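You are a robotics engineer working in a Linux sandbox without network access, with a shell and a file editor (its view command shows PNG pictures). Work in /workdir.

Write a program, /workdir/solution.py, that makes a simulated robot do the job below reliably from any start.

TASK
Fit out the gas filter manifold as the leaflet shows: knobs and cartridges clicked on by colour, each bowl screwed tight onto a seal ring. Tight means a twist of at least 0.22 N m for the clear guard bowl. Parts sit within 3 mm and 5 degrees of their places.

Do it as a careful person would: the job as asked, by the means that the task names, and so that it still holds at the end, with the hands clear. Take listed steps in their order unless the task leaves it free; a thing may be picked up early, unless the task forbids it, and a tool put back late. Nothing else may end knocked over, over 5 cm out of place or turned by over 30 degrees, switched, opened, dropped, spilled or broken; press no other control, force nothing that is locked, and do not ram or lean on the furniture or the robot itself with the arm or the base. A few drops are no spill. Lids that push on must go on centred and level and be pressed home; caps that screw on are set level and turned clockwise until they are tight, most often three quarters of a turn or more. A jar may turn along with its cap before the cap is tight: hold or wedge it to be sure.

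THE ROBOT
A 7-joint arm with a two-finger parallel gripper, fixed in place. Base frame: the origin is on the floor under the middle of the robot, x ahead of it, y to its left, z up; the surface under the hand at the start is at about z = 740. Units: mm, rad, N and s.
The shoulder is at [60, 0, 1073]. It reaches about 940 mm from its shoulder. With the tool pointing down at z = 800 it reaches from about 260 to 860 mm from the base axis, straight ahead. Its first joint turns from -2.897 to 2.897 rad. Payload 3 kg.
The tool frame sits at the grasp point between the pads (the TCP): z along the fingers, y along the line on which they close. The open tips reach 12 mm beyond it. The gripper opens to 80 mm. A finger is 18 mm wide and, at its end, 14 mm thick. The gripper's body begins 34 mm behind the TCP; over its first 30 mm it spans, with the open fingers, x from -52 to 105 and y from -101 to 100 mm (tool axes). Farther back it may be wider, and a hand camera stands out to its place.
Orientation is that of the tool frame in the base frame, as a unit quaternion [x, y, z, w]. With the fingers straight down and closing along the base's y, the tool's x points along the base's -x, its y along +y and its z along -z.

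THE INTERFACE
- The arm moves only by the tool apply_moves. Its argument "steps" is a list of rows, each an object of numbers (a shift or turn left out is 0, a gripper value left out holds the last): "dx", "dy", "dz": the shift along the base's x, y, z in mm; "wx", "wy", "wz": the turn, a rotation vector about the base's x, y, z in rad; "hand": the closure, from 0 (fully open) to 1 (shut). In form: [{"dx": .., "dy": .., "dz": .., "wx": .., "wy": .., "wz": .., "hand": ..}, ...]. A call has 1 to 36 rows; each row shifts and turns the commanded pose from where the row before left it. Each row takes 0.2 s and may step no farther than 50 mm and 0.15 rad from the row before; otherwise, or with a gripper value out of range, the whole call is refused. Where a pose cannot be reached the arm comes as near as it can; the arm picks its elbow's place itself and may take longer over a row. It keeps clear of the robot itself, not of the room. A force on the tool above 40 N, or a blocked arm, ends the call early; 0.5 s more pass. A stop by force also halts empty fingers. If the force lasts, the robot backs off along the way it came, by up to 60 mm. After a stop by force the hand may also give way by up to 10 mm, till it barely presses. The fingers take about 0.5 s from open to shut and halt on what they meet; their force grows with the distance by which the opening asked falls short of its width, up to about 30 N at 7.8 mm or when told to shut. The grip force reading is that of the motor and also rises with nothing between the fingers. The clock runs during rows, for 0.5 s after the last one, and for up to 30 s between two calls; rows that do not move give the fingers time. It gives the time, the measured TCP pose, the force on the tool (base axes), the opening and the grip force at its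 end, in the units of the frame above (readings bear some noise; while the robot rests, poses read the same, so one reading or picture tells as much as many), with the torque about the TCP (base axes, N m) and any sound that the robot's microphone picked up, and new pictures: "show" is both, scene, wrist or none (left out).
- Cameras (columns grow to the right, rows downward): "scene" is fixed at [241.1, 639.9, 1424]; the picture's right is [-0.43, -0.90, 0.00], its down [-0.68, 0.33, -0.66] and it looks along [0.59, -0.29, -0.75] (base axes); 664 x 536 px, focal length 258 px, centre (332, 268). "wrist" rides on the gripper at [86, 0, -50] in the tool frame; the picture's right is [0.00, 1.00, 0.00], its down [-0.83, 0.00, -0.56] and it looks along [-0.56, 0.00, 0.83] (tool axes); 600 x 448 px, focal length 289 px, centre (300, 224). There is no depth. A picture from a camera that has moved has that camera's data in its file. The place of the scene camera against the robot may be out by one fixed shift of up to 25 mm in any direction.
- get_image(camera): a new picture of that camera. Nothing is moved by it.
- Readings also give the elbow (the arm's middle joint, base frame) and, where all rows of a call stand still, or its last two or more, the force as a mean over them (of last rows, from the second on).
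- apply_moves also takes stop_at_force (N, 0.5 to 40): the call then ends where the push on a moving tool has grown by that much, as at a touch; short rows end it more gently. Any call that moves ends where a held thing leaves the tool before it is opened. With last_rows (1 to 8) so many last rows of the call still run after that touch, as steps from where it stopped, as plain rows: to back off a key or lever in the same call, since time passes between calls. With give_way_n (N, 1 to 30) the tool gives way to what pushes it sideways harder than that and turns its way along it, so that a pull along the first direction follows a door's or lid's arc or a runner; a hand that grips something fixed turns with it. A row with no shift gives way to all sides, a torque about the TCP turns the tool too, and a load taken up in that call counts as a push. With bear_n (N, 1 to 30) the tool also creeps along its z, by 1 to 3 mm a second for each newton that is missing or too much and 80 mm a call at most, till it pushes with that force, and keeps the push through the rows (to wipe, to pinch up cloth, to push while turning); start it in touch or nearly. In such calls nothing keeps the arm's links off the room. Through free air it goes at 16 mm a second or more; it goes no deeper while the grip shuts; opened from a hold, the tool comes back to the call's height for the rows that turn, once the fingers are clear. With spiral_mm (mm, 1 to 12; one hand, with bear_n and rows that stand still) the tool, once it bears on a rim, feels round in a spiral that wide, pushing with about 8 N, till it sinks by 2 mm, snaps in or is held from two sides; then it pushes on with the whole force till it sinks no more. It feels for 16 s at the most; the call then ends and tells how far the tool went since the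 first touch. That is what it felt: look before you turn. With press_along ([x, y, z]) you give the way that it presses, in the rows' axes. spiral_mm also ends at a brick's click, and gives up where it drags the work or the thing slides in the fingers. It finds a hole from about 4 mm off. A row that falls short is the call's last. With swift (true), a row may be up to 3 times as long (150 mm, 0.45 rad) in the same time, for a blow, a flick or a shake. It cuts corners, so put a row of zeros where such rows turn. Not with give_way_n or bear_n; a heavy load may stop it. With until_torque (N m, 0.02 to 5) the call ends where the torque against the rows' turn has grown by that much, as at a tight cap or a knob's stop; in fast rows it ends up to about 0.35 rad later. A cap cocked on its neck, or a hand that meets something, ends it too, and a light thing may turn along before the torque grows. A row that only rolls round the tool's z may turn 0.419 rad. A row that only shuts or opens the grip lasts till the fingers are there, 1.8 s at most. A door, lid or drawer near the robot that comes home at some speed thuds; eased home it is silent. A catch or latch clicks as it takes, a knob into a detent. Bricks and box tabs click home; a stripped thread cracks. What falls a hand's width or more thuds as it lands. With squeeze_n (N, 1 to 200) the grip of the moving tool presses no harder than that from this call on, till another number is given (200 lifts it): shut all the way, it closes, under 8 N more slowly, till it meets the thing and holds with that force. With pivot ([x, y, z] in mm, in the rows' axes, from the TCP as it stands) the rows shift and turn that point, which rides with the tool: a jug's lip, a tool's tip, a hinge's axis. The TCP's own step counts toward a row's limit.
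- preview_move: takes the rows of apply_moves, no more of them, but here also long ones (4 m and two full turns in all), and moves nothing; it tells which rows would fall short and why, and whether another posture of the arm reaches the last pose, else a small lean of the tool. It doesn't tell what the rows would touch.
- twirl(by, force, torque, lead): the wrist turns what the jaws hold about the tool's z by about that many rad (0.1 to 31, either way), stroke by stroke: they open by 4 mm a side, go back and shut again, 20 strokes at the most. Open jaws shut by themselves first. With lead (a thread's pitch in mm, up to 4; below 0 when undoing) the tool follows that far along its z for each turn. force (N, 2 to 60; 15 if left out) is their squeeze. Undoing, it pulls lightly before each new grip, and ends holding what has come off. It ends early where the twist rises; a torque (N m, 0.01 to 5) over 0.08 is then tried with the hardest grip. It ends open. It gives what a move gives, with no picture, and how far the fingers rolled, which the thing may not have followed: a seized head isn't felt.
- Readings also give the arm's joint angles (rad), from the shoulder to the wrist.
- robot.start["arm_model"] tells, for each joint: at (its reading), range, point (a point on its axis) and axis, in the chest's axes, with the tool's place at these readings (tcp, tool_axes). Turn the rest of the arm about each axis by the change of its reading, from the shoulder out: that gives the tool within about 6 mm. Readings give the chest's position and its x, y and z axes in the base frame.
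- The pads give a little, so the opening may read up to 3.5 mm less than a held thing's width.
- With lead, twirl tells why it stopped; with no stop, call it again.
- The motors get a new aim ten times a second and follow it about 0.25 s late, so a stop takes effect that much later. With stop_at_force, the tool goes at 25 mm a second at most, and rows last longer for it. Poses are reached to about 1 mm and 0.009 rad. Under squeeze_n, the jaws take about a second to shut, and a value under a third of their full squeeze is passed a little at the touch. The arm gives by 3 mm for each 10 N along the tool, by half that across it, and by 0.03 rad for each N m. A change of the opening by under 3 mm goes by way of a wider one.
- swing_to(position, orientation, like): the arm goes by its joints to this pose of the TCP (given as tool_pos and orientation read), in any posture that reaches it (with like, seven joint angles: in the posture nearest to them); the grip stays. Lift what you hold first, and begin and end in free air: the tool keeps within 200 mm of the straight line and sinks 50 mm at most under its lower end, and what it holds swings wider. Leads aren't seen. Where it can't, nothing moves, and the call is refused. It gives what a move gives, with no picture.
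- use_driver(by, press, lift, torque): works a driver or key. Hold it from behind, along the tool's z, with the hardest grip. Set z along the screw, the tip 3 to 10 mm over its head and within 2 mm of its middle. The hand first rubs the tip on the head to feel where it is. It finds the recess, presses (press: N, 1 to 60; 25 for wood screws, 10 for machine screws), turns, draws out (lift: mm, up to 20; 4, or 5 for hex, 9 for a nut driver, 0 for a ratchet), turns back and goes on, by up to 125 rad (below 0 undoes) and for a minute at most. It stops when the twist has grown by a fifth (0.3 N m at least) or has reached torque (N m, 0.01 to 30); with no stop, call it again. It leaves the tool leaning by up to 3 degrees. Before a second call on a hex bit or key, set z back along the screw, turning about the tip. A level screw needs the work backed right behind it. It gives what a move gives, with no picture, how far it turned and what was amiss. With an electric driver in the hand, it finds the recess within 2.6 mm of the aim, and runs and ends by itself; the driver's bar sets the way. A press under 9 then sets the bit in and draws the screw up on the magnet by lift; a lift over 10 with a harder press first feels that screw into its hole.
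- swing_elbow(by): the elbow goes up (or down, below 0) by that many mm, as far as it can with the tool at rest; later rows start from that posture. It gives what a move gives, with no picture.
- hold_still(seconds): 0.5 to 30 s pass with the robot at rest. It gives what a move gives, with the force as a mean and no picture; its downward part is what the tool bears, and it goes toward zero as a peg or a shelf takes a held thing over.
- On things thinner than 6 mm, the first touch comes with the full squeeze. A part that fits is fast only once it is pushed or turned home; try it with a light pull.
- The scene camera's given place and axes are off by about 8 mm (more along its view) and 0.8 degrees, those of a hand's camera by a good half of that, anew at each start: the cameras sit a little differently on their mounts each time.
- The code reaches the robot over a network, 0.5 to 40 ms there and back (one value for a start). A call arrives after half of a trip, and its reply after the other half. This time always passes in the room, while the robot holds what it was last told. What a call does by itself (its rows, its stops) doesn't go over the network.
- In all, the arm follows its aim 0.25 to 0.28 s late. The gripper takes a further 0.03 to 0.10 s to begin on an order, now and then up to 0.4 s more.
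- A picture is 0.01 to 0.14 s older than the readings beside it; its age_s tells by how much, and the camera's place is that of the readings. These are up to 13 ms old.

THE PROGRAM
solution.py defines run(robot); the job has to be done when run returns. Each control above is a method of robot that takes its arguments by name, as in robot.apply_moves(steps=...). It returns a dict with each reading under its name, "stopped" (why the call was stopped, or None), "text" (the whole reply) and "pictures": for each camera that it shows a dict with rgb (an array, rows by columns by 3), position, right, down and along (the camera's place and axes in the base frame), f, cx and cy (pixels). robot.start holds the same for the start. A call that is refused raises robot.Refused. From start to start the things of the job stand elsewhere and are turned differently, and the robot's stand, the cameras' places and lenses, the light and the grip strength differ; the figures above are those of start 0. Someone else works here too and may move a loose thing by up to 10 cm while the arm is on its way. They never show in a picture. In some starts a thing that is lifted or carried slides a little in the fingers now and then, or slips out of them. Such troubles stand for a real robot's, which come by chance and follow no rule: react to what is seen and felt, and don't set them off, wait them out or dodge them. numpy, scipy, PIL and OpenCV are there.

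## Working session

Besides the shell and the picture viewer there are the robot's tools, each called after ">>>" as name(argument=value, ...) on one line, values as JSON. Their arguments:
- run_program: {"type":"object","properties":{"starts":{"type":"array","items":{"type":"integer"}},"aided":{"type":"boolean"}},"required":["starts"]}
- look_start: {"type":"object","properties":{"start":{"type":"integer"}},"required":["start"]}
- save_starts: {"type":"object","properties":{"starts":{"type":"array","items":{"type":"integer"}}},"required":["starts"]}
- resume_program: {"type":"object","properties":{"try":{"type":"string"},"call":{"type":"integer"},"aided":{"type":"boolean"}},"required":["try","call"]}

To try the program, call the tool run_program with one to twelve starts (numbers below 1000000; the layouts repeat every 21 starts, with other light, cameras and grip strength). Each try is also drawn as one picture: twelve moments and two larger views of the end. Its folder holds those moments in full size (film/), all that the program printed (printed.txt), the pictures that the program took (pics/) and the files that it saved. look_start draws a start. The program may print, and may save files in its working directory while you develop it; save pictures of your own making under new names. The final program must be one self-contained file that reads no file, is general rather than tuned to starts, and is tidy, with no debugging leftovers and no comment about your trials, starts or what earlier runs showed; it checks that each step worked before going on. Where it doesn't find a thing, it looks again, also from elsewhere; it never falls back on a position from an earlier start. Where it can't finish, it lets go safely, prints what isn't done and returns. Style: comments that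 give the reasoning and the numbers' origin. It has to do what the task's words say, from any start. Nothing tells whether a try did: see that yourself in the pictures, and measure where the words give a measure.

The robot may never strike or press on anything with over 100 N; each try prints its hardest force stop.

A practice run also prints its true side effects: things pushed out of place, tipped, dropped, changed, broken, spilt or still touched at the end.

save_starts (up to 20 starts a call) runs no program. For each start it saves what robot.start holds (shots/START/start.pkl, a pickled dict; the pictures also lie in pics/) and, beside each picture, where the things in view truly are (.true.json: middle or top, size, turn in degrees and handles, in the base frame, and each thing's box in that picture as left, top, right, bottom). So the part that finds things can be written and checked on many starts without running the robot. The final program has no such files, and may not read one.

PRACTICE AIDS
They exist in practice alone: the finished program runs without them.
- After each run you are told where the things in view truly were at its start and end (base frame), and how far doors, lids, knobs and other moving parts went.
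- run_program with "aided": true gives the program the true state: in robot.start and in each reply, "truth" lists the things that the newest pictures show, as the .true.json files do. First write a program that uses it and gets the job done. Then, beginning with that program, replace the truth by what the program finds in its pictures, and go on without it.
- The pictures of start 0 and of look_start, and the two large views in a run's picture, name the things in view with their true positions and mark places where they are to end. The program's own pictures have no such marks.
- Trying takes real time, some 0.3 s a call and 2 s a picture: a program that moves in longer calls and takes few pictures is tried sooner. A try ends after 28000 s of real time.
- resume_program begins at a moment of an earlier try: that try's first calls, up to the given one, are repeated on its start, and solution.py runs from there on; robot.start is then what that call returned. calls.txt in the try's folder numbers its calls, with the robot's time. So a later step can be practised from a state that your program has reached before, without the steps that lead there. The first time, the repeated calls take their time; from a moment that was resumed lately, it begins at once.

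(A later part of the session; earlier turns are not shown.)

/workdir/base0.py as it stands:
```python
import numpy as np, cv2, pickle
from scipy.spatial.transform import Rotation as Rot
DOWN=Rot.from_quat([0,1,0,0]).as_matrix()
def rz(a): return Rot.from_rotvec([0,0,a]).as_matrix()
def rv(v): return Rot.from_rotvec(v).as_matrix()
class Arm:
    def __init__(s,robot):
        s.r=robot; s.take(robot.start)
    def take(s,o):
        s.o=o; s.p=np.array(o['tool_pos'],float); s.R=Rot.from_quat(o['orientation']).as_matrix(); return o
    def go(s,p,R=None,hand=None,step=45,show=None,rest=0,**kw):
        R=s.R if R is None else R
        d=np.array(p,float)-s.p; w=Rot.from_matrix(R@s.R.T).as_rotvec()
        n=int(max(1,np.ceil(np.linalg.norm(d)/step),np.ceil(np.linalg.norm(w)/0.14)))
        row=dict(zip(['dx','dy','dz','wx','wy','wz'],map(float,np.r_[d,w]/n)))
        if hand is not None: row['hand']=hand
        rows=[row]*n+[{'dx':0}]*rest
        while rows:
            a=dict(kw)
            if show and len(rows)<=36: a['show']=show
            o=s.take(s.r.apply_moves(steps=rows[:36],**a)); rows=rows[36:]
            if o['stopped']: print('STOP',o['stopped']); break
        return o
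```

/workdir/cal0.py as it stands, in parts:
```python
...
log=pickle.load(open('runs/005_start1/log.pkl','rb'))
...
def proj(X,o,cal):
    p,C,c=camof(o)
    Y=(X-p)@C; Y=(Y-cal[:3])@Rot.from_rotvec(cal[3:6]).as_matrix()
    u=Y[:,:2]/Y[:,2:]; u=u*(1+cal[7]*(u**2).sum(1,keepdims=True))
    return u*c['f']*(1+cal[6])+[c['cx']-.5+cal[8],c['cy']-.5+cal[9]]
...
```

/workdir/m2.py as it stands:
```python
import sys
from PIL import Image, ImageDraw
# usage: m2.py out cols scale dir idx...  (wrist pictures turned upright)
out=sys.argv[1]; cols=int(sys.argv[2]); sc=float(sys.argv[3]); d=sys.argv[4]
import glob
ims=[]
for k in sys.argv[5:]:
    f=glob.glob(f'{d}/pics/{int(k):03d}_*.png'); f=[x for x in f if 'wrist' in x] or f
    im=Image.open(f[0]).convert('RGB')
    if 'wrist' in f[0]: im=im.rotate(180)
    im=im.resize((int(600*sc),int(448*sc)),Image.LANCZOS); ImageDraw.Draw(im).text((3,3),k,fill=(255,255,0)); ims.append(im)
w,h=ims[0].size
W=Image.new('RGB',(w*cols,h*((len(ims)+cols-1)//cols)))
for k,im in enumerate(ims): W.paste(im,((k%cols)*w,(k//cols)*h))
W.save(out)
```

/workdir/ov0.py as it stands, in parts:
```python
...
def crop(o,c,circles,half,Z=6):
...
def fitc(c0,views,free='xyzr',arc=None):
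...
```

View /workdir/v/a.png

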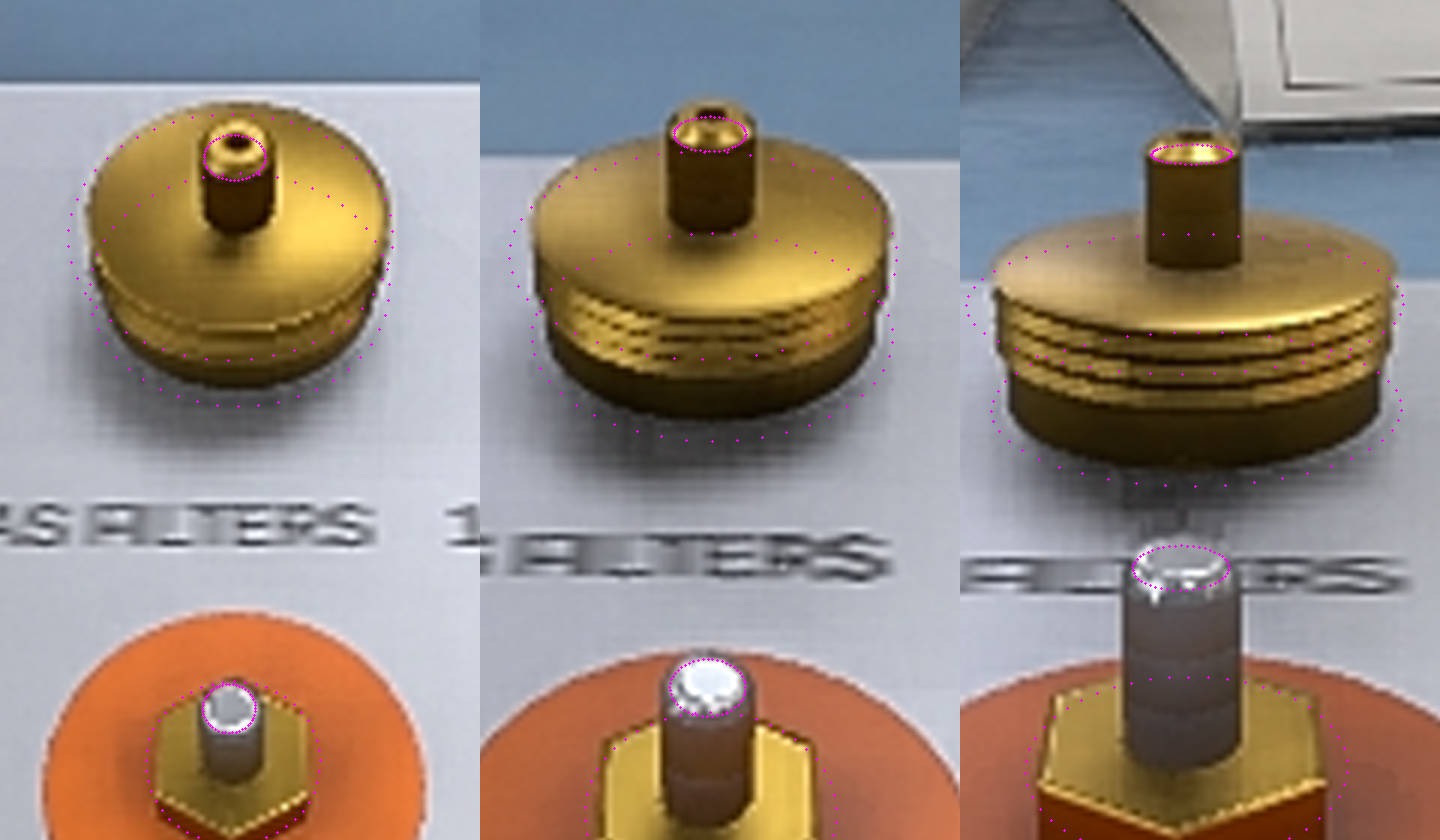

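```bash
cd /workdir; cat > ov1.py <<'E'
from ov0 import *
V=[0,1,2,3,4,5,6,7,13,14]
b=fitc([584,210,778,16],V); fitc([584,210,766.5,15.5],V,'zr',1); fitc([524,210,770.5,7],V,'zr')
def prof(c,L): return [(c[0],c[1],c[2]+z,r) for z,r in L]
cart=prof([528,-75,750],[(0,13),(16,13),(16,12),(52,12),(70,12),(78,12),(78,13),(95,13)])
knob=prof([482,-100,750],[(0,12.5),(17,12.5),(17,6)])
bowl=prof([545,440,750],[(0,22.5),(14,22.5),(14,17),(101,22),(119,22)])
A=[crop(log[15],[528,-75,800],cart,(30,70),6),crop(log[16],[528,-75,800],cart,(30,70),6),crop(log[17],[545,440,812],bowl,(45,84),5)]
A.append(np.vstack([crop(log[15],[482,-100,760],knob,(21,21),10),crop(log[16],[482,-100,760],knob,(21,21),10)]))
cv2.imwrite('v/a.png',np.hstack(A))
E
python3 ov1.py
```

```text
[585.019 210.122 777.779  16.409] 0.250513896215241 427
[584.    210.    766.743  15.184] 0.28548150137958317 221
[524.    210.    771.891   6.991] 0.4154637728455079 370
```

View /workdir/v/a.png

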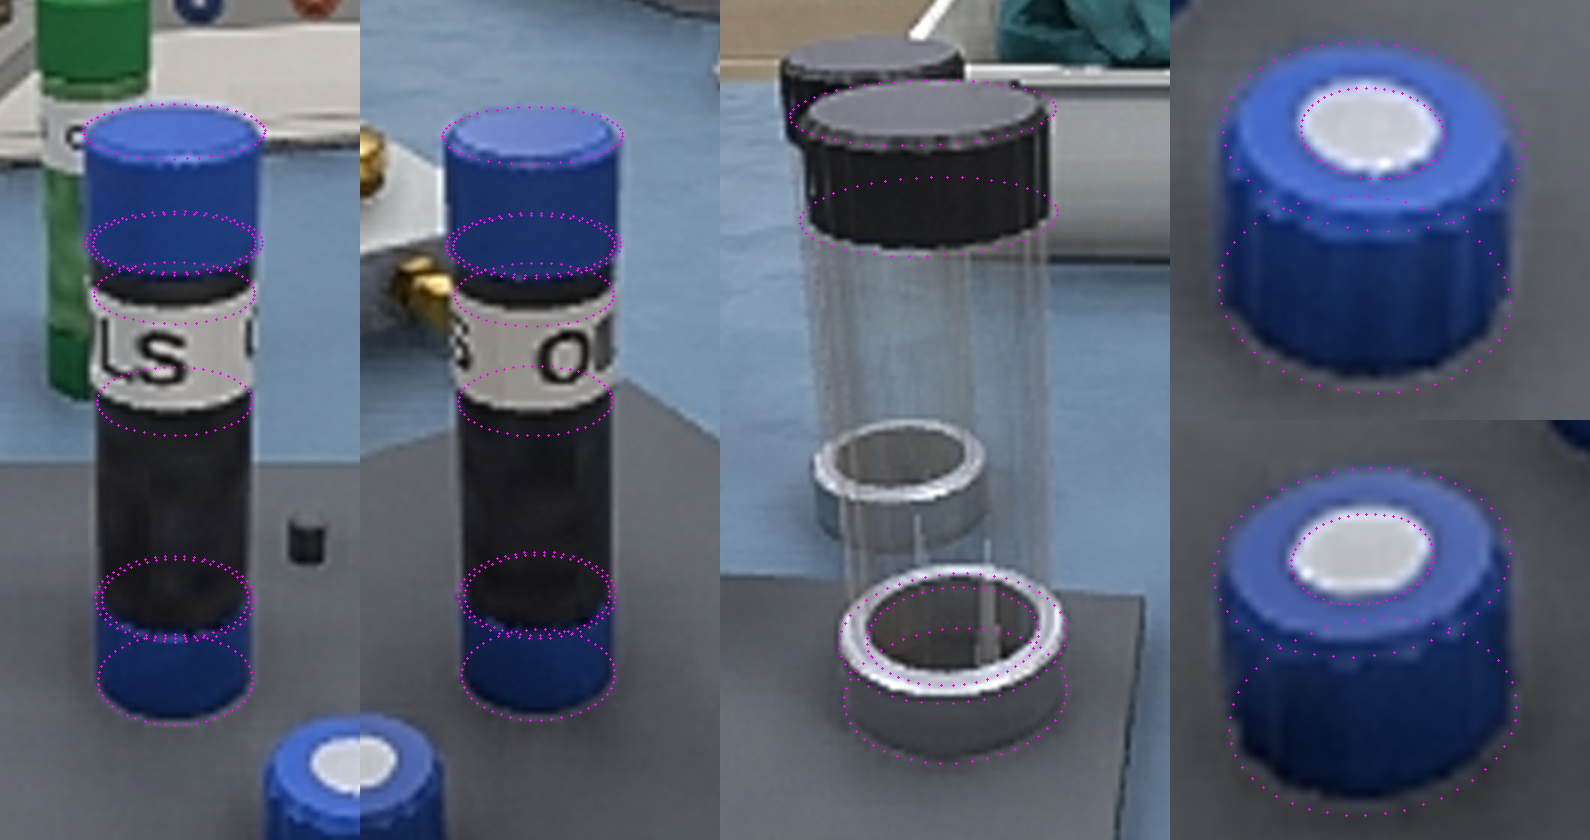

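```bash
cd /workdir; cat > ov2.py <<'E'
from ov0 import *
A=[]
for k,w in ((19,60),(21,20),(22,0)):
    o=log[k]; R=Rot.from_quat(o['orientation']).as_matrix(); p=np.array(o['tool_pos'])
    im=o['pictures']['wrist']['rgb']; im=(255*(im/255.)**.55).astype(np.uint8)
    x0,y0,Z=(300 if w else 240),290,4
    M=np.array([[Z,0,-(x0-.5)*Z-.5],[0,Z,-(y0-.5)*Z-.5]],float)
    out=cv2.warpAffine(im,M,(150*Z,158*Z),flags=cv2.INTER_CUBIC)
    for x in(-9,9):
      for y in(w/2,w/2+14):
        for z in (12,0,-12):
            u=proj(np.array([p+R@[x,y,z]]),o,cal)[0]@M[:,:2].T+M[:,2]
            cv2.circle(out,(int(u[0]),int(u[1])),3,(255,0,255) if x>0 else (0,255,0),-1)
    A.append(out[::-1,::-1,::-1])
cv2.imwrite('v/a.png',np.hstack(A))
E
python3 ov2.py
cat base0.py > solution.py; cat >> solution.py <<'E'
def brief(tag,o):
    print(tag,o['t'],o['tool_pos'],'F',o['contact_force'],'T',o['ft_torque'],'w',o['gripper_width'],o['gripper_force'],'stop',o['stopped'],{k:v for k,v in o.items() if k not in ('stopped','text','t','tool_pos','orientation','contact_force','ft_torque','gripper_width','gripper_force','joint angles','elbow',"joints allow a turn about the tool's z of",'chest position','chest axes','truth','pictures')})
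def run(robot):
    a=Arm(robot); log=[]
    def truth(n):
        for t in robot.get_image(camera='wrist')['truth']:
            if n in t['name']: print('   ',t['name'],t['centre'],t['tilt'],t['yaw'],t['foot_top_z'])
    def exact(p,R,**k):
        a.go(p,R,rest=1); 
        for i in range(2):
            o=a.go(p,R,rest=1); brief('exact',o); print(np.round(Rot.from_matrix(a.R@R.T).as_rotvec(),4))
    def pick(p,R,up=950,**k):
        a.go([a.p[0],a.p[1],max(up,a.p[2])]); a.go([p[0],p[1],up],R,hand=0.2); exact(np.add(p,[0,0,30]),R); brief('down',a.go(p,R,rest=1))
        brief('grip',a.take(robot.apply_moves(steps=[{'hand':1}],show='wrist',**k)))
        brief('up',a.go([p[0],p[1],up],R,show='wrist'))
    def probe(p,R,depth,n):
        a.go([p[0],p[1],a.p[2]],R); exact(p,R); robot.get_image(camera='wrist')
        for i in range(n):
            o=a.take(robot.apply_moves(steps=[{'dz':-depth/n},{'dz':0},{'dz':0}],stop_at_force=25)); brief('probe',o)
            if o['stopped']: break
    def release():
        brief('open',a.take(robot.apply_moves(steps=[{'hand':.2}],show='wrist')))
        a.go(a.p+[0,0,80],show='wrist')
    pick([433,-88,765],DOWN)
    probe([524,160,800],DOWN,20,14); release(); truth('orange valve')
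    pick([482,396,768],DOWN)
    probe([584,160,793],DOWN,20,14); release(); truth('ring')
    pick([635,-240,825],rz(-.2)@DOWN,up=980)
    probe([584,160,878],DOWN,24,16); release(); truth('orange water')
    pick([566,396,860],DOWN,up=1020)
    probe([584,160,895],DOWN,14,10); truth('bowl')
    for i in range(2):
        o=a.take(robot.twirl(by=12,force=25,torque=0.3,lead=2)); print(o['text']); truth('bowl')
    a.go(a.p+[0,0,80],show='wrist')
E
```

```text
(no output)
```

View /workdir/v/a.png

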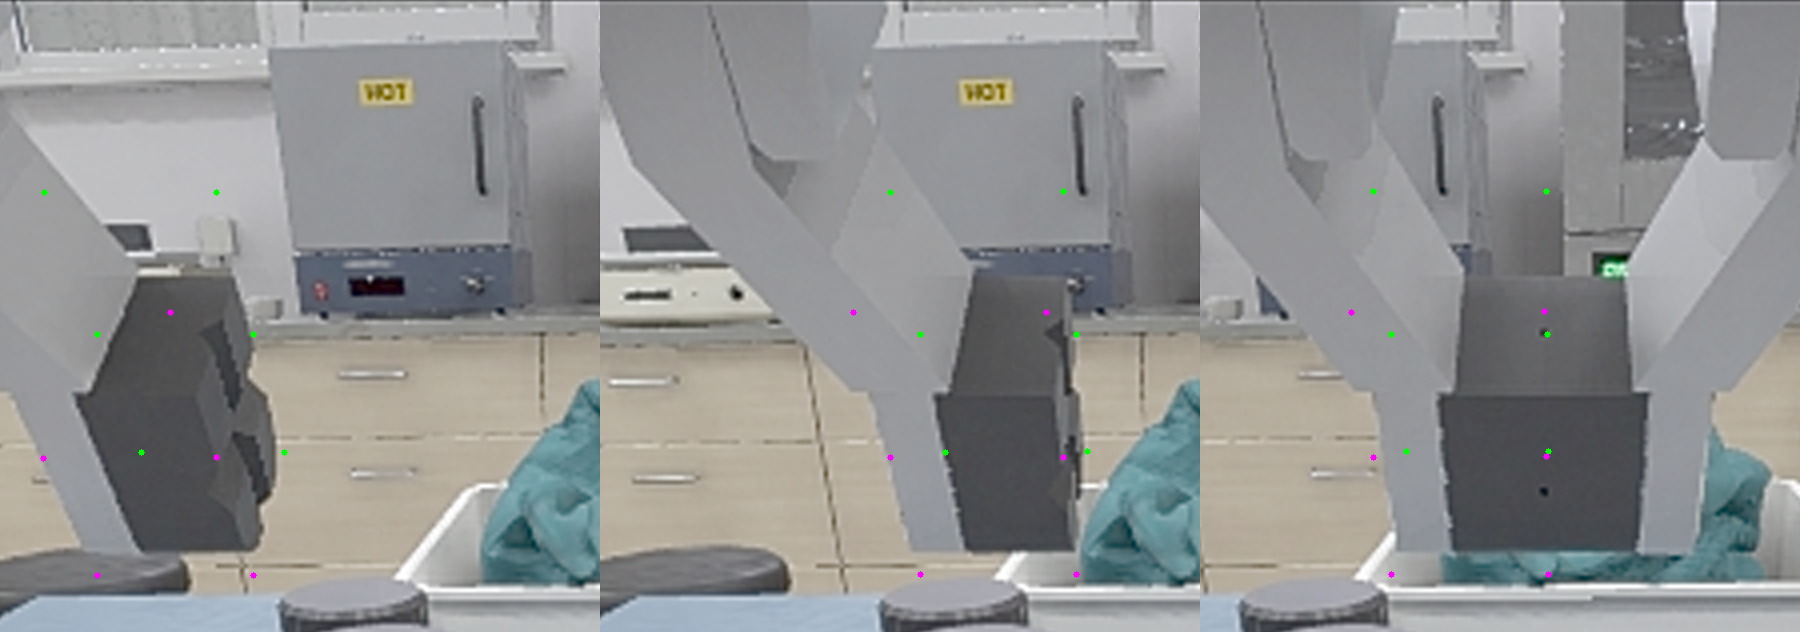

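>>> run_program(starts=[2], aided=true)

```text
start 2: the program ran to its end; ended at 222 s after 121 calls; force stops 2, the hardest at 40 N; side effects: none; picture: runs/006_start2/film.png
truly, at the start (base frame, mm): black seal ring middle [482.0, 544.0, 760.0], turned -90.0 degrees; black seal ring middle [482.0, 470.0, 760.0], turned -90.0 degrees; black seal ring middle [482.0, 396.0, 760.0], turned -90.0 degrees; blue valve knob middle [440.0, -143.0, 758.0], turned 92.0 degrees; blue oil cartridge middle [644.0, -194.0, 787.0], turned -88.0 degrees; clear guard bowl middle [631.0, 533.0, 799.0], turned 157.0 degrees; orange valve knob middle [433.0, -88.0, 758.0], turned -143.0 degrees; orange water cartridge middle [635.0, -240.0, 787.0], turned -116.0 degrees; clear guard bowl middle [655.0, 434.0, 799.0], turned -24.0 degrees; green valve knob middle [504.0, -320.0, 748.0], turned 167.0 degrees; green oxygen cartridge middle [641.0, -85.0, 787.0], turned -102.0 degrees; clear guard bowl middle [566.0, 396.0, 809.0], turned -90.0 degrees; filter manifold middle [560.0, 160.0, 764.0], turned -90.0 degrees; cartridge board middle [465.0, -141.0, 749.0], turned -98.0 degrees
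truly, at the end (base frame, mm): black seal ring middle [482.0, 544.0, 760.0], turned -90.0 degrees; black seal ring middle [482.0, 470.0, 760.0], turned -90.0 degrees; blue valve knob middle [440.0, -140.0, 758.0], turned 92.0 degrees; blue oil cartridge middle [644.0, -194.0, 787.0], turned -87.0 degrees; clear guard bowl middle [631.0, 533.0, 799.0], turned 157.0 degrees; orange valve knob middle [434.0, -63.0, 758.0], turned -146.0 degrees; orange water cartridge middle [635.0, -240.0, 787.0], turned -116.0 degrees; clear guard bowl middle [655.0, 434.0, 799.0], turned -24.0 degrees; green valve knob middle [504.0, -320.0, 748.0], turned 167.0 degrees; green oxygen cartridge middle [641.0, -85.0, 787.0], turned -102.0 degrees; clear guard bowl middle [586.0, 160.0, 829.0], turned -101.0 degrees; filter manifold middle [561.0, 160.0, 764.0], turned -90.0 degrees; gas filter leaflet middle [855.0, -77.0, 873.0], turned -88.0 degrees; bowl board middle [520.0, 470.0, 751.0], turned -90.0 degrees; cartridge board middle [465.0, -141.0, 749.0], turned -98.0 degrees; teal t-shirt middle [958.0, 341.0, 794.0]
probe 125.7 [585.1, 160.5, 885.5] F [3.0, -1.5, 1.6] T [0.08, 0.05, -0.05] w 40.5 32.8 stop None {'mean force': [3.09, -1.1, 0.66], 'stops so far': '2, the hardest at 40 N'}
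probe 126.8 [585.1, 160.5, 885.5] F [2.9, -1.8, 3.0] T [0.09, 0.08, -0.01] w 40.5 33.2 stop None {'mean force': [1.89, -0.94, 3.51], 'stops so far': '2, the hardest at 40 N'}
probe 127.9 [585.1, 160.5, 885.5] F [1.3, -1.5, 6.1] T [0.04, 0.04, -0.01] w 40.5 33.6 stop None {'mean force': [1.1, -1.46, 5.6], 'stops so far': '2, the hardest at 40 N'}
probe 129.0 [585.2, 160.5, 885.5] F [-0.5, -2.2, 10.2] T [0.02, 0.1, 0.01] w 40.5 32.7 stop None {'mean force': [-0.14, -1.96, 10.2], 'stops so far': '2, the hardest at 40 N'}
    clear guard bowl [631.0, 533.0, 799.0] 0 157.0 [740.0, 859.0]
    clear guard bowl [655.0, 434.0, 799.0] 0 -24.0 [740.0, 859.0]
    clear guard bowl [585.0, 160.0, 835.0] 0 -90.0 [776.0, 895.0]
    bowl board [520.0, 470.0, 751.0] 0 -90.0 [740.0, 762.0]
t: 182.9
tool_pos: [585.6, 160.6, 882.1]
orientation: [-0.275, 0.962, -0.002, 0.001]
contact_force: [-1.0, 0.2, 0.4]
mean force: [-0.04, 0.33, 0.03]
ft_torque: [0.01, -0.03, -0.02]
gripper_width: 61.4
gripper_force: 0.0
joint angles: [0.588, 0.302, -0.288, 2.225, 0.14, 0.628, -0.358]
elbow: [212.5, 74.9, 1348.0]
chest position: [0.1, 0.1, 1073.1]
chest axes: [[1.0, 0.0, 0.0], [0.0, 1.0, 0.0], [0.0, 0.0, 1.0]]
stops so far: 2, the hardest at 40 N
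fingers rolled: 12.008
strokes: 6
    clear guard bowl [631.0, 533.0, 799.0] 0 157.0 [740.0, 859.0]
    clear guard bowl [655.0, 434.0, 799.0] 0 -24.0 [740.0, 859.0]
    clear guard bowl [585.0, 160.0, 832.0] 0 -58.0 [772.0, 891.0]
    bowl board [520.0, 470.0, 751.0] 0 -90.0 [740.0, 762.0]
t: 221.1
tool_pos: [585.3, 160.0, 880.2]
orientation: [-0.371, 0.928, -0.003, 0.005]
contact_force: [0.0, 0.1, 0.1]
mean force: [0.01, -0.19, 0.04]
ft_torque: [0.01, 0.02, -0.01]
gripper_width: 62.5
gripper_force: 0.0
joint angles: [0.424, 0.293, -0.126, 2.234, 0.054, 0.606, -0.501]
elbow: [219.5, 59.9, 1352.2]
chest position: [0.1, 0.1, 1073.1]
chest axes: [[1.0, 0.0, 0.0], [0.0, 1.0, 0.0], [0.0, 0.0, 1.0]]
stops so far: 2, the hardest at 40 N
fingers rolled: 6.702
strokes: 5
stopped: the twist at the wrist rose to the torque asked for
    clear guard bowl [631.0, 533.0, 799.0] 0 157.0 [740.0, 859.0]
    clear guard bowl [655.0, 434.0, 799.0] 0 -24.0 [740.0, 859.0]
    clear guard bowl [586.0, 160.0, 829.0] 0 -101.0 [770.0, 889.0]
    bowl board [520.0, 470.0, 751.0] 0 -90.0 [740.0, 762.0]
```

```bash
cd /workdir; sed -e "s/'stops so far.*//" -e "s/'mean force'/mf/" runs/006_start2/printed.txt | cut -c1-230 | head -125 | awk '!/^probe/ || NR%2==0 || !/stop None/'; ls runs/006_start2/pics | grep png | tr '\n' ' '
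```

```text
exact 4.7 [433.1, -88.4, 795.0] F [-0.2, -0.7, 0.0] T [0.02, 0.02, -0.01] w 63.8 0.1 stop None {}
[-0.004  0.002  0.   ]
exact 5.6 [432.9, -87.7, 795.2] F [-0.5, 0.0, -0.3] T [-0.01, 0.01, -0.03] w 63.8 0.1 stop None {}
[ 0.    -0.006  0.   ]
STOP stopped in row 2: the force on the tool passed its limit at 40 N (the readings are from after the stop); the commanded pose is now the measured one
down 6.5 [433.0, -87.3, 779.4] F [-0.9, 0.3, 2.8] T [-0.13, -0.05, -0.01] w 63.8 0.1 stop stopped in row 2: the force on the tool passed its limit at 40 N (the readings are from after the stop); the commanded pose is now the measu
grip 7.8 [433.0, -87.1, 779.1] F [0.8, 0.1, 0.7] T [-0.02, -0.01, -0.02] w 0.2 25.8 stop None {mf: [-0.62, -0.1, 2.64], 
up 9.2 [433.0, -88.2, 949.2] F [-0.2, 0.2, -0.8] T [-0.01, 0.01, -0.02] w 0.2 26.5 stop None {
exact 13.5 [524.3, 160.7, 800.2] F [-0.1, -1.7, 0.6] T [-0.01, -0.01, -0.03] w 0.2 25.9 stop None {
[ 0.004 -0.002 -0.004]
exact 14.4 [524.7, 159.8, 800.2] F [-0.5, 0.2, -0.3] T [-0.01, 0.03, 0.02] w 0.2 25.6 stop None {
[0.    0.006 0.006]
probe 16.7 [525.5, 159.9, 798.2] F [0.0, 0.3, -0.3] T [0.0, -0.01, 0.0] w 0.2 26.0 stop None {mf: [0.03, -0.06, -0.03], 
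probe 18.9 [525.6, 160.1, 795.9] F [0.2, 1.0, -0.4] T [0.01, 0.01, -0.02] w 0.2 25.7 stop None {mf: [-0.46, -0.2, 0.07], 
probe 21.1 [525.5, 160.1, 794.4] F [-0.2, 0.7, 3.1] T [-0.01, 0.01, 0.02] w 0.2 25.7 stop None {mf: [-0.43, 0.13, 2.46], 
probe 23.4 [525.5, 160.1, 794.4] F [-2.6, -1.6, 9.5] T [-0.02, 0.03, 0.0] w 0.2 25.6 stop None {mf: [-3.1, -1.14, 9.76], 
probe 25.6 [525.5, 160.1, 794.4] F [-6.3, -1.2, 17.3] T [-0.03, 0.05, -0.02] w 0.2 25.4 stop None {mf: [-5.77, -2.12, 17.1], 
probe 27.8 [525.5, 160.1, 794.4] F [-8.4, -2.9, 22.6] T [-0.06, 0.11, 0.0] w 0.2 25.8 stop None {mf: [-7.43, -2.69, 22.25], 
probe 30.0 [525.8, 160.3, 794.4] F [-12.8, -4.1, 30.3] T [-0.04, 0.19, -0.03] w 0.2 26.3 stop None {mf: [-11.48, -4.4, 30.53], 
open 32.3 [526.5, 160.7, 794.3] F [0.2, -0.2, -1.5] T [0.0, 0.0, 0.01] w 64.1 0.1 stop None {mf: [0.08, -0.03, -0.09], 
    orange valve knob [434.0, -63.0, 758.0] 0 -146.0 [750.0, 767.0]
exact 38.6 [481.9, 396.2, 798.0] F [0.0, -0.2, -1.0] T [-0.03, 0.0, -0.05] w 64.1 0.0 stop None {
[ 0.004  0.    -0.002]
exact 39.5 [481.8, 396.2, 798.1] F [0.3, 0.0, 0.7] T [0.04, -0.01, 0.02] w 64.1 0.0 stop None {
[-0.006 -0.006 -0.002]
down 40.4 [481.9, 395.8, 768.3] F [0.2, 0.3, 0.5] T [-0.01, 0.0, 0.03] w 64.1 0.0 stop None {
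grip 41.8 [481.8, 395.8, 768.3] F [-0.5, -0.1, -0.2] T [-0.02, -0.01, 0.01] w 41.8 33.0 stop None {mf: [-0.12, -0.1, 0.24], 
up 43.4 [481.7, 395.8, 950.4] F [0.8, -0.1, -0.1] T [0.02, -0.01, 0.01] w 41.8 32.8 stop None {
exact 47.7 [584.0, 159.9, 793.2] F [0.5, -0.1, 0.4] T [0.01, -0.03, 0.01] w 41.8 32.8 stop None {
[-0.004 -0.006  0.006]
exact 48.6 [584.2, 159.8, 793.2] F [-0.3, 0.4, -0.1] T [-0.03, 0.01, -0.02] w 41.8 32.3 stop None {
[ 0.     0.008 -0.004]
probe 49.7 [583.8, 160.7, 792.0] F [0.4, -0.8, 0.7] T [0.02, -0.01, 0.0] w 41.8 33.2 stop None {mf: [0.02, 0.05, -0.13], 
probe 52.0 [583.8, 160.8, 790.5] F [0.1, -0.6, -0.4] T [0.0, 0.01, 0.03] w 41.8 33.2 stop None {mf: [0.24, -0.2, -0.01], 
probe 54.2 [584.2, 160.7, 787.4] F [0.7, 0.7, 0.1] T [-0.02, -0.02, -0.03] w 41.8 33.1 stop None {mf: [0.22, 0.09, -0.02], 
probe 56.4 [584.3, 160.4, 785.4] F [0.4, 0.3, 3.2] T [-0.01, -0.05, 0.04] w 41.8 33.0 stop None {mf: [1.72, 0.45, 2.98], 
probe 58.6 [584.0, 160.2, 781.0] F [0.7, -0.3, 0.2] T [0.02, -0.02, -0.03] w 41.8 33.3 stop None {mf: [1.16, -1.21, 0.97], 
probe 60.9 [584.1, 160.2, 778.5] F [-0.7, -1.1, 0.9] T [-0.02, 0.0, -0.02] w 41.8 33.0 stop None {mf: [0.29, -0.55, 0.36], 
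probe 63.1 [584.2, 160.3, 778.4] F [-1.6, -3.1, 7.6] T [-0.01, -0.05, 0.03] w 41.8 33.2 stop None {mf: [-1.52, -2.38, 6.68], 
open 66.0 [584.1, 160.2, 778.5] F [0.4, 0.2, 0.2] T [-0.01, -0.03, -0.05] w 63.9 0.1 stop None {mf: [0.05, 0.19, 0.56], 
    black seal ring [482.0, 544.0, 760.0] 0 -90.0 [758.0, 762.0]
    black seal ring [482.0, 470.0, 760.0] 0 -90.0 [758.0, 762.0]
    black seal ring [585.0, 160.0, 768.0] 0 -90.0 [766.0, 770.0]
exact 72.6 [635.0, -239.7, 854.8] F [-0.1, 0.1, 0.6] T [0.01, -0.01, -0.01] w 63.9 0.0 stop None {
[-0.0004 -0.004   0.0017]
exact 73.5 [634.7, -240.5, 854.5] F [0.2, 0.8, -0.1] T [-0.02, 0.04, 0.02] w 63.9 0.1 stop None {
[-0.0036  0.0044 -0.0003]
STOP stopped in row 2: the force on the tool passed its limit at 40 N (the readings are from after the stop); the commanded pose is now the measured one
down 74.3 [635.0, -241.6, 847.4] F [-0.4, 0.8, 1.9] T [0.07, 0.0, 0.04] w 63.9 0.0 stop stopped in row 2: the force on the tool passed its limit at 40 N (the readings are from after the stop); the commanded pose is now the measure
grip 75.5 [635.6, -240.7, 849.6] F [0.5, -0.3, 5.4] T [0.0, -0.03, -0.03] w 0.0 25.8 stop None {mf: [0.01, 0.51, 4.53], 
up 76.6 [634.3, -240.8, 976.9] F [0.7, 0.1, -0.7] T [-0.04, -0.02, -0.01] w 0.0 25.6 stop None {
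exact 82.7 [584.4, 159.5, 878.4] F [0.5, -0.1, 0.3] T [-0.03, 0.03, -0.03] w 0.0 25.7 stop None {
[ 0.002  0.    -0.006]
exact 83.6 [583.9, 160.5, 878.5] F [0.2, 0.3, 0.0] T [-0.04, 0.01, 0.0] w 0.0 25.8 stop None {
[0.002 0.    0.004]
probe 84.7 [584.0, 160.1, 876.3] F [-0.2, -0.4, -1.1] T [0.02, 0.0, 0.01] w 0.0 25.7 stop None {mf: [-0.28, -0.17, 0.23], 
probe 86.9 [584.0, 160.2, 873.8] F [-0.1, -0.6, 0.4] T [-0.03, 0.0, 0.01] w 0.0 25.7 stop None {mf: [-0.03, 0.25, 0.11], 
probe 89.2 [584.2, 160.2, 872.0] F [0.6, 0.0, -0.2] T [-0.01, 0.02, 0.0] w 0.0 25.6 stop None {mf: [-0.12, 0.27, 0.19], 
probe 91.4 [584.2, 160.2, 868.1] F [0.0, -0.4, 0.5] T [-0.01, 0.01, 0.03] w 0.0 25.9 stop None {mf: [0.18, -0.18, -0.19], 
probe 93.6 [584.3, 160.2, 865.2] F [-0.1, -0.4, 1.2] T [0.01, 0.03, -0.01] w 0.0 25.3 stop None {mf: [0.07, 0.47, 0.05], 
probe 95.8 [584.4, 160.3, 862.8] F [-0.5, 0.5, -0.3] T [-0.02, 0.05, 0.01] w 0.0 25.2 stop None {mf: [-0.01, 0.24, 0.28], 
probe 98.1 [584.3, 160.1, 859.9] F [-0.1, -0.7, -1.1] T [-0.02, -0.02, 0.02] w 0.0 25.6 stop None {mf: [-0.08, -0.02, -0.14], 
probe 100.3 [584.3, 160.1, 856.8] F [0.0, -0.2, 0.7] T [-0.01, -0.01, -0.02] w 0.0 25.4 stop None {mf: [-0.05, 0.15, -0.07], 
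open 102.5 [584.5, 160.1, 855.4] F [-1.2, 0.0, -0.1] T [0.01, -0.01, 0.03] w 64.1 0.0 stop None {mf: [-0.38, -0.1, -0.1], 
    orange water cartridge [635.0, -240.0, 787.0] 0 -116.0 [740.0, 835.0]
exact 108.4 [566.5, 396.7, 889.9] F [0.3, 1.1, 0.4] T [-0.03, -0.01, -0.01] w 64.1 0.0 stop None {
[ 0.    -0.002  0.002]
exact 109.3 [566.6, 396.7, 890.0] F [-0.2, -0.4, -0.6] T [0.02, -0.01, 0.0] w 64.1 0.2 stop None {
[ 0.    -0.004  0.002]
down 110.2 [566.1, 396.8, 859.6] F [-1.7, 0.1, -0.2] T [0.0, -0.03, -0.02] w 64.1 0.1 stop None {
grip 111.6 [566.1, 396.8, 859.6] F [-0.1, 0.2, -0.1] T [0.01, -0.02, -0.02] w 40.5 33.1 stop None {mf: [-0.25, -0.07, 0.15], 
up 113.0 [565.0, 396.4, 1020.5] F [0.8, 0.6, -0.9] T [0.02, 0.0, 0.07] w 40.5 33.3 stop None {
exact 116.9 [584.1, 160.4, 894.6] F [0.6, -0.3, -0.2] T [0.02, -0.05, -0.01] w 40.5 33.5 stop None {
[-0.002  0.004  0.   ]
exact 117.8 [584.1, 160.3, 894.4] F [0.2, 0.9, -0.8] T [-0.04, 0.03, 0.0] w 40.5 33.0 stop None {
[ 0.004 -0.004  0.   ]
probe 120.1 [583.6, 161.3, 892.0] F [0.3, -0.2, -1.3] T [-0.01, -0.02, -0.01] w 40.5 32.7 stop None {mf: [-0.29, -0.11, -0.98], 
probe 122.3 [583.7, 161.3, 888.7] F [-0.4, 0.4, -0.5] T [0.0, -0.02, -0.01] w 40.5 33.4 stop None {mf: [0.02, 0.37, -0.77], 
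probe 124.5 [585.1, 160.5, 885.5] F [4.0, -1.7, -3.1] T [0.1, 0.09, -0.01] w 40.5 32.8 stop None {mf: [4.61, -1.25, -2.73], 
probe 126.8 [585.1, 160.5, 885.5] F [2.9, -1.8, 3.0] T [0.09, 0.08, -0.01] w 40.5 33.2 stop None {mf: [1.89, -0.94, 3.51], 
probe 129.0 [585.2, 160.5, 885.5] F [-0.5, -2.2, 10.2] T [0.02, 0.1, 0.01] w 40.5 32.7 stop None {mf: [-0.14, -1.96, 10.2], 
    clear guard bowl [631.0, 533.0, 799.0] 0 157.0 [740.0, 859.0]
    clear guard bowl [655.0, 434.0, 799.0] 0 -24.0 [740.0, 859.0]
    clear guard bowl [585.0, 160.0, 835.0] 0 -90.0 [776.0, 895.0]
    bowl board [520.0, 470.0, 751.0] 0 -90.0 [740.0, 762.0]
t: 182.9
tool_pos: [585.6, 160.6, 882.1]
orientation: [-0.275, 0.962, -0.002, 0.001]
contact_force: [-1.0, 0.2, 0.4]
mean force: [-0.04, 0.33, 0.03]
ft_torque: [0.01, -0.03, -0.02]
gripper_width: 61.4
gripper_force: 0.0
joint angles: [0.588, 0.302, -0.288, 2.225, 0.14, 0.628, -0.358]
elbow: [212.5, 74.9, 1348.0]
chest position: [0.1, 0.1, 1073.1]
chest axes: [[1.0, 0.0, 0.0], [0.0, 1.0, 0.0], [0.0, 0.0, 1.0]]
stops so far: 2, the hardest at 40 N
000_scene.png 000_wrist.png 008_wrist.png 009_wrist.png 015_wrist.png 033_wrist.png 034_wrist.png 036_wrist.png 044_wrist.png 045_wrist.png 051_wrist.png 069_wrist.png 070_wrist.png 071_wrist.png 080_wrist.png 081_wrist.png 087_wrist.png 108_wrist.png 109_wrist.png 110_wrist.png 118_wrist.png 119_wrist.png 125_wrist.png 138_wrist.png 141_wrist.png 144_wrist.png 145_wrist.png 
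```

```bash
cd /workdir; python3 m2.py v/a.png 3 1 runs/006_start2 8 9 45 51 69 125
cat base0.py > solution.py; cat >> solution.py <<'E'
SKIP=('stopped','text','t','tool_pos','orientation','contact_force','ft_torque','gripper_width','gripper_force','joint angles','elbow',"joints allow a turn about the tool's z of",'chest position','chest axes','truth','pictures','stops so far')
def brief(tag,o):
    print(tag,o['t'],o['tool_pos'],'F',o['contact_force'],'T',o['ft_torque'],'w',o['gripper_width'],o['gripper_force'],'stop',o['stopped'],{k:v for k,v in o.items() if k not in SKIP})
class Arm2(Arm):
    def __init__(s,r):
        s.r=r; s.take(r.start); s.cp=s.p.copy(); s.cR=s.R.copy()
    def go(s,p,R=None,hand=None,step=45,show=None,rest=0,**kw):
        R=s.cR if R is None else R
        d=np.array(p,float)-s.cp; w=Rot.from_matrix(R@s.cR.T).as_rotvec()
        n=int(max(1,np.ceil(np.linalg.norm(d)/step),np.ceil(np.linalg.norm(w)/0.14)))
        row=dict(zip(['dx','dy','dz','wx','wy','wz'],map(float,np.r_[d,w]/n)))
        if hand is not None: row['hand']=hand
        if show: kw['show']=show
        o=s.take(s.r.apply_moves(steps=[row]*n+[{'dx':0}]*rest,**kw))
        s.cp,s.cR=(s.p.copy(),s.R.copy()) if o['stopped'] else (np.array(p,float),R)
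        return o
    def err(s,tag): print(tag,np.round(s.p-s.cp,1),np.round(Rot.from_matrix(s.R@s.cR.T).as_rotvec(),4))
def run(robot):
    a=Arm2(robot); log=[]
    def truth(n):
        for t in robot.get_image(camera='wrist')['truth']:
            if n in t['name']: print('   ',t['name'],t['centre'],t['tilt'],t['yaw'],t['foot_top_z'])
    for p in ([500,100,900],[550,-50,950],[500,200,900]):
        a.go(p,DOWN); a.err('move')
        for i in range(3): a.go(p,DOWN); a.err('  same')
    for i in range(6): a.go(a.cp+[.3,0,0]); a.err('  small')
    for i in range(4): a.go(a.cp,rv([0.002,0,0])@a.cR); a.err('  smallrot')
    def pick(p,R,up=950,**k):
        a.go([a.cp[0],a.cp[1],max(up,a.cp[2])]); a.go([p[0],p[1],up],R,hand=0.45); a.go(np.add(p,[0,0,30]),R); brief('down',a.go(p,R,rest=1)); a.err('e')
        brief('grip',a.go(p,hand=1,show='wrist',**k))
        brief('up',a.go([p[0],p[1],up],R,show='wrist'))
    def probe(p,R,depth,n):
        a.go([p[0],p[1],a.cp[2]],R); a.go(p,R,rest=1,show='wrist'); a.err('e')
        for i in range(n):
            o=a.go(a.cp-[0,0,depth/n],rest=2); brief('probe',o)
            if o['stopped'] or o['contact_force'][2]>22: break
        for i in range(8):
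            o=a.go(a.cp+[0,0,1.5],rest=2); brief('pull',o)
            if o['contact_force'][2]<-3: break
    def release():
        brief('open',a.go(a.cp,hand=.4,show='wrist'))
        a.go(a.cp+[0,0,80],show='wrist')
    truth('orange valve')
    pick([433,-88,764],rz(1.4)@DOWN)
    probe([524,160,799],DOWN,22,16); release(); truth('orange valve')
    pick([641,-85,825],DOWN,up=980)
    probe([584,72,876],DOWN,24,16); release(); truth('green oxy')
    pick([440,-143,764],rz(1.4)@DOWN)
    a.go([524+2,248+1,a.cp[2]],DOWN); a.go([524+2,248+1,798])
    o=a.take(robot.apply_moves(steps=[{'dx':0}]*4,bear_n=20,spiral_mm=5)); print(o['text']); a.cp,a.cR=a.p.copy(),a.R.copy()
    release(); truth('blue valve')
E
```

```text
(no output)
```

View /workdir/v/a.png

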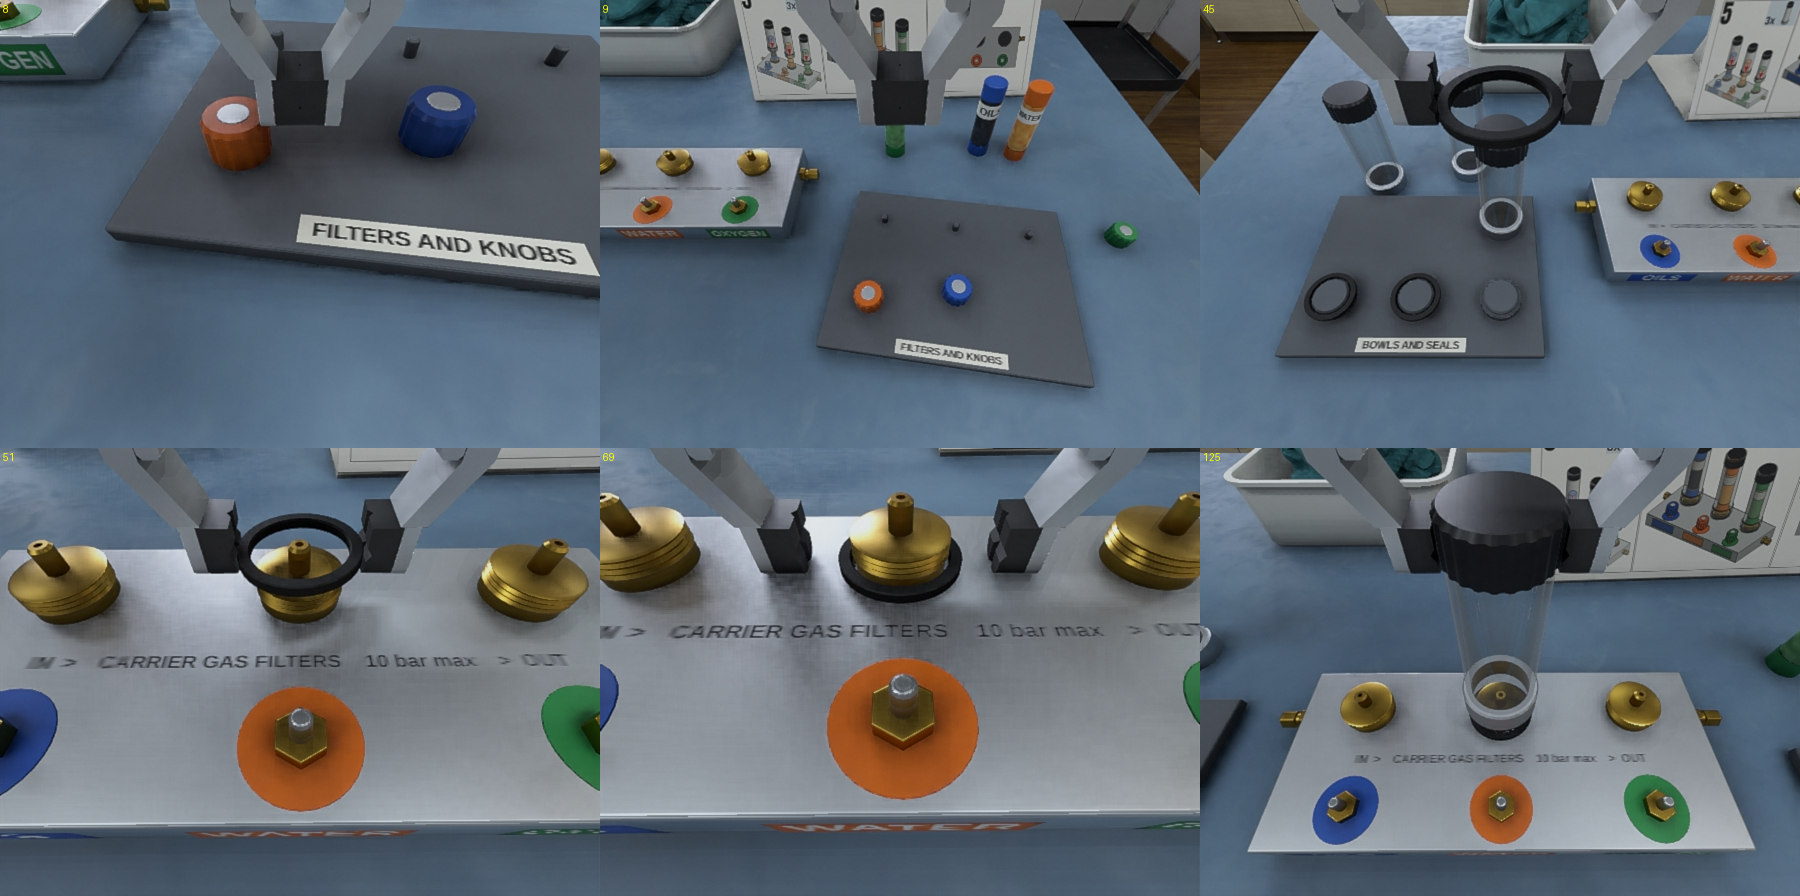

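>>> run_program(starts=[2], aided=true)

```text
start 2: the program ran to its end; ended at 124 s after 104 calls; force stops 0; side effects: none; picture: runs/007_start2/film.png
truly, at the start (base frame, mm): black seal ring middle [482.0, 544.0, 760.0], turned -90.0 degrees; black seal ring middle [482.0, 470.0, 760.0], turned -90.0 degrees; black seal ring middle [482.0, 396.0, 760.0], turned -90.0 degrees; blue valve knob middle [440.0, -143.0, 758.0], turned 92.0 degrees; blue oil cartridge middle [644.0, -194.0, 787.0], turned -88.0 degrees; clear guard bowl middle [631.0, 533.0, 799.0], turned 157.0 degrees; orange valve knob middle [433.0, -88.0, 758.0], turned -143.0 degrees; orange water cartridge middle [635.0, -240.0, 787.0], turned -116.0 degrees; clear guard bowl middle [655.0, 434.0, 799.0], turned -24.0 degrees; green valve knob middle [504.0, -320.0, 748.0], turned 167.0 degrees; green oxygen cartridge middle [641.0, -85.0, 787.0], turned -102.0 degrees; clear guard bowl middle [566.0, 396.0, 809.0], turned -90.0 degrees; filter manifold middle [560.0, 160.0, 764.0], turned -90.0 degrees; cartridge board middle [465.0, -141.0, 749.0], turned -98.0 degrees
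truly, at the end (base frame, mm): black seal ring middle [482.0, 544.0, 760.0], turned -90.0 degrees; black seal ring middle [482.0, 470.0, 760.0], turned -90.0 degrees; black seal ring middle [482.0, 396.0, 760.0], turned -90.0 degrees; blue valve knob middle [523.0, 248.0, 781.0], turned 12.0 degrees; clear guard bowl middle [631.0, 533.0, 799.0], turned 157.0 degrees; orange valve knob middle [523.0, 160.0, 781.0], turned 136.0 degrees; clear guard bowl middle [655.0, 434.0, 799.0], turned -24.0 degrees; green valve knob middle [504.0, -320.0, 748.0], turned 167.0 degrees; green oxygen cartridge middle [584.0, 72.0, 826.0], turned -102.0 degrees; clear guard bowl middle [566.0, 396.0, 809.0], turned -90.0 degrees; filter manifold middle [559.0, 160.0, 764.0], turned -90.0 degrees; bowl board middle [520.0, 470.0, 751.0], turned -90.0 degrees; cartridge board middle [465.0, -141.0, 749.0], turned -98.0 degrees
 force': [-3.71, -1.49, 21.85]}
pull 91.3 [584.9, 71.9, 861.2] F [-3.2, -1.3, 18.9] T [-0.04, 0.13, 0.0] w 25.2 32.5 stop None {'mean force': [-2.81, -1.58, 19.65]}
pull 92.5 [584.9, 71.9, 861.2] F [-2.2, -0.6, 14.9] T [-0.03, 0.02, -0.03] w 25.2 32.7 stop None {'mean force': [-0.85, -1.2, 15.07]}
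pull 93.6 [584.9, 71.8, 861.2] F [-0.4, 0.8, 9.6] T [0.03, -0.02, 0.01] w 25.2 33.4 stop None {'mean force': [-0.4, 0.51, 11.12]}
pull 94.7 [584.9, 71.7, 861.2] F [0.1, 0.8, 8.4] T [0.05, -0.06, -0.02] w 25.2 32.8 stop None {'mean force': [0.36, 1.22, 8.53]}
pull 95.8 [584.8, 71.7, 861.2] F [1.5, 1.7, 4.0] T [0.04, -0.11, -0.01] w 25.2 32.9 stop None {'mean force': [1.57, 1.4, 4.16]}
pull 96.9 [584.7, 71.7, 861.2] F [2.4, 1.2, 2.1] T [0.03, -0.13, 0.01] w 25.2 32.7 stop None {'mean force': [2.47, 1.48, 2.03]}
pull 98.0 [584.5, 71.6, 861.3] F [3.3, 1.3, -1.8] T [0.05, -0.21, -0.04] w 25.2 33.0 stop None {'mean force': [4.13, 1.61, -1.96]}
pull 99.1 [584.0, 71.5, 861.3] F [4.5, 1.5, -3.1] T [0.06, -0.24, 0.0] w 25.2 32.9 stop None {'mean force': [4.28, 1.35, -3.91]}
open 100.5 [584.0, 71.6, 861.8] F [0.1, 0.2, 0.7] T [0.05, 0.0, -0.01] w 48.1 0.0 stop None {'mean force': [0.11, -0.14, 0.08]}
    green oxygen cartridge [584.0, 72.0, 826.0] 1 -102.0 [778.0, 873.0]
down 106.9 [440.9, -144.7, 762.2] F [-0.2, -0.1, 1.7] T [0.0, 0.0, 0.01] w 43.9 0.0 stop None {}
e [ 0.9 -1.7 -1.8] [-0.0028  0.0002 -0.0005]
grip 107.8 [440.9, -144.7, 762.3] F [-0.5, -0.1, 0.1] T [0.05, -0.01, 0.04] w 23.2 33.3 stop None {'mean force': [-0.11, -0.03, 0.17]}
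up 109.3 [438.9, -143.1, 948.4] F [-0.3, 0.1, -0.5] T [0.04, 0.0, 0.0] w 23.2 33.0 stop None {}
t: 121.2
tool_pos: [521.4, 247.6, 784.0]
orientation: [-0.001, 1.0, 0.001, 0.003]
contact_force: [-0.3, -0.5, 1.6]
mean force: [-0.41, -0.35, 7.77]
ft_torque: [-0.02, 0.0, 0.0]
gripper_width: 23.2
gripper_force: 32.7
joint angles: [0.391, 0.473, 0.087, 2.295, -0.11, 0.374, 0.571]
elbow: [258.4, 90.1, 1316.1]
joints allow a turn about the tool's z of: [2.269, -4.887]
the tool went since the first touch: [-4.8, 1.4, -9.9]
chest position: [-0.2, 0.0, 1073.1]
chest axes: [[1.0, 0.0, 0.0001], [0.0, 1.0, 0.0], [-0.0001, 0.0, 1.0]]
heard: snap
stopped in row 4: it sank and bears again, or is held from two sides; the commanded pose is now the measured one
open 122.9 [520.8, 248.5, 784.0] F [0.8, -0.1, -0.8] T [-0.02, 0.03, -0.01] w 48.5 0.1 stop None {'mean force': [0.06, -0.12, 0.11]}
    blue valve knob [523.0, 248.0, 781.0] 0 12.0 [772.0, 789.0]
```

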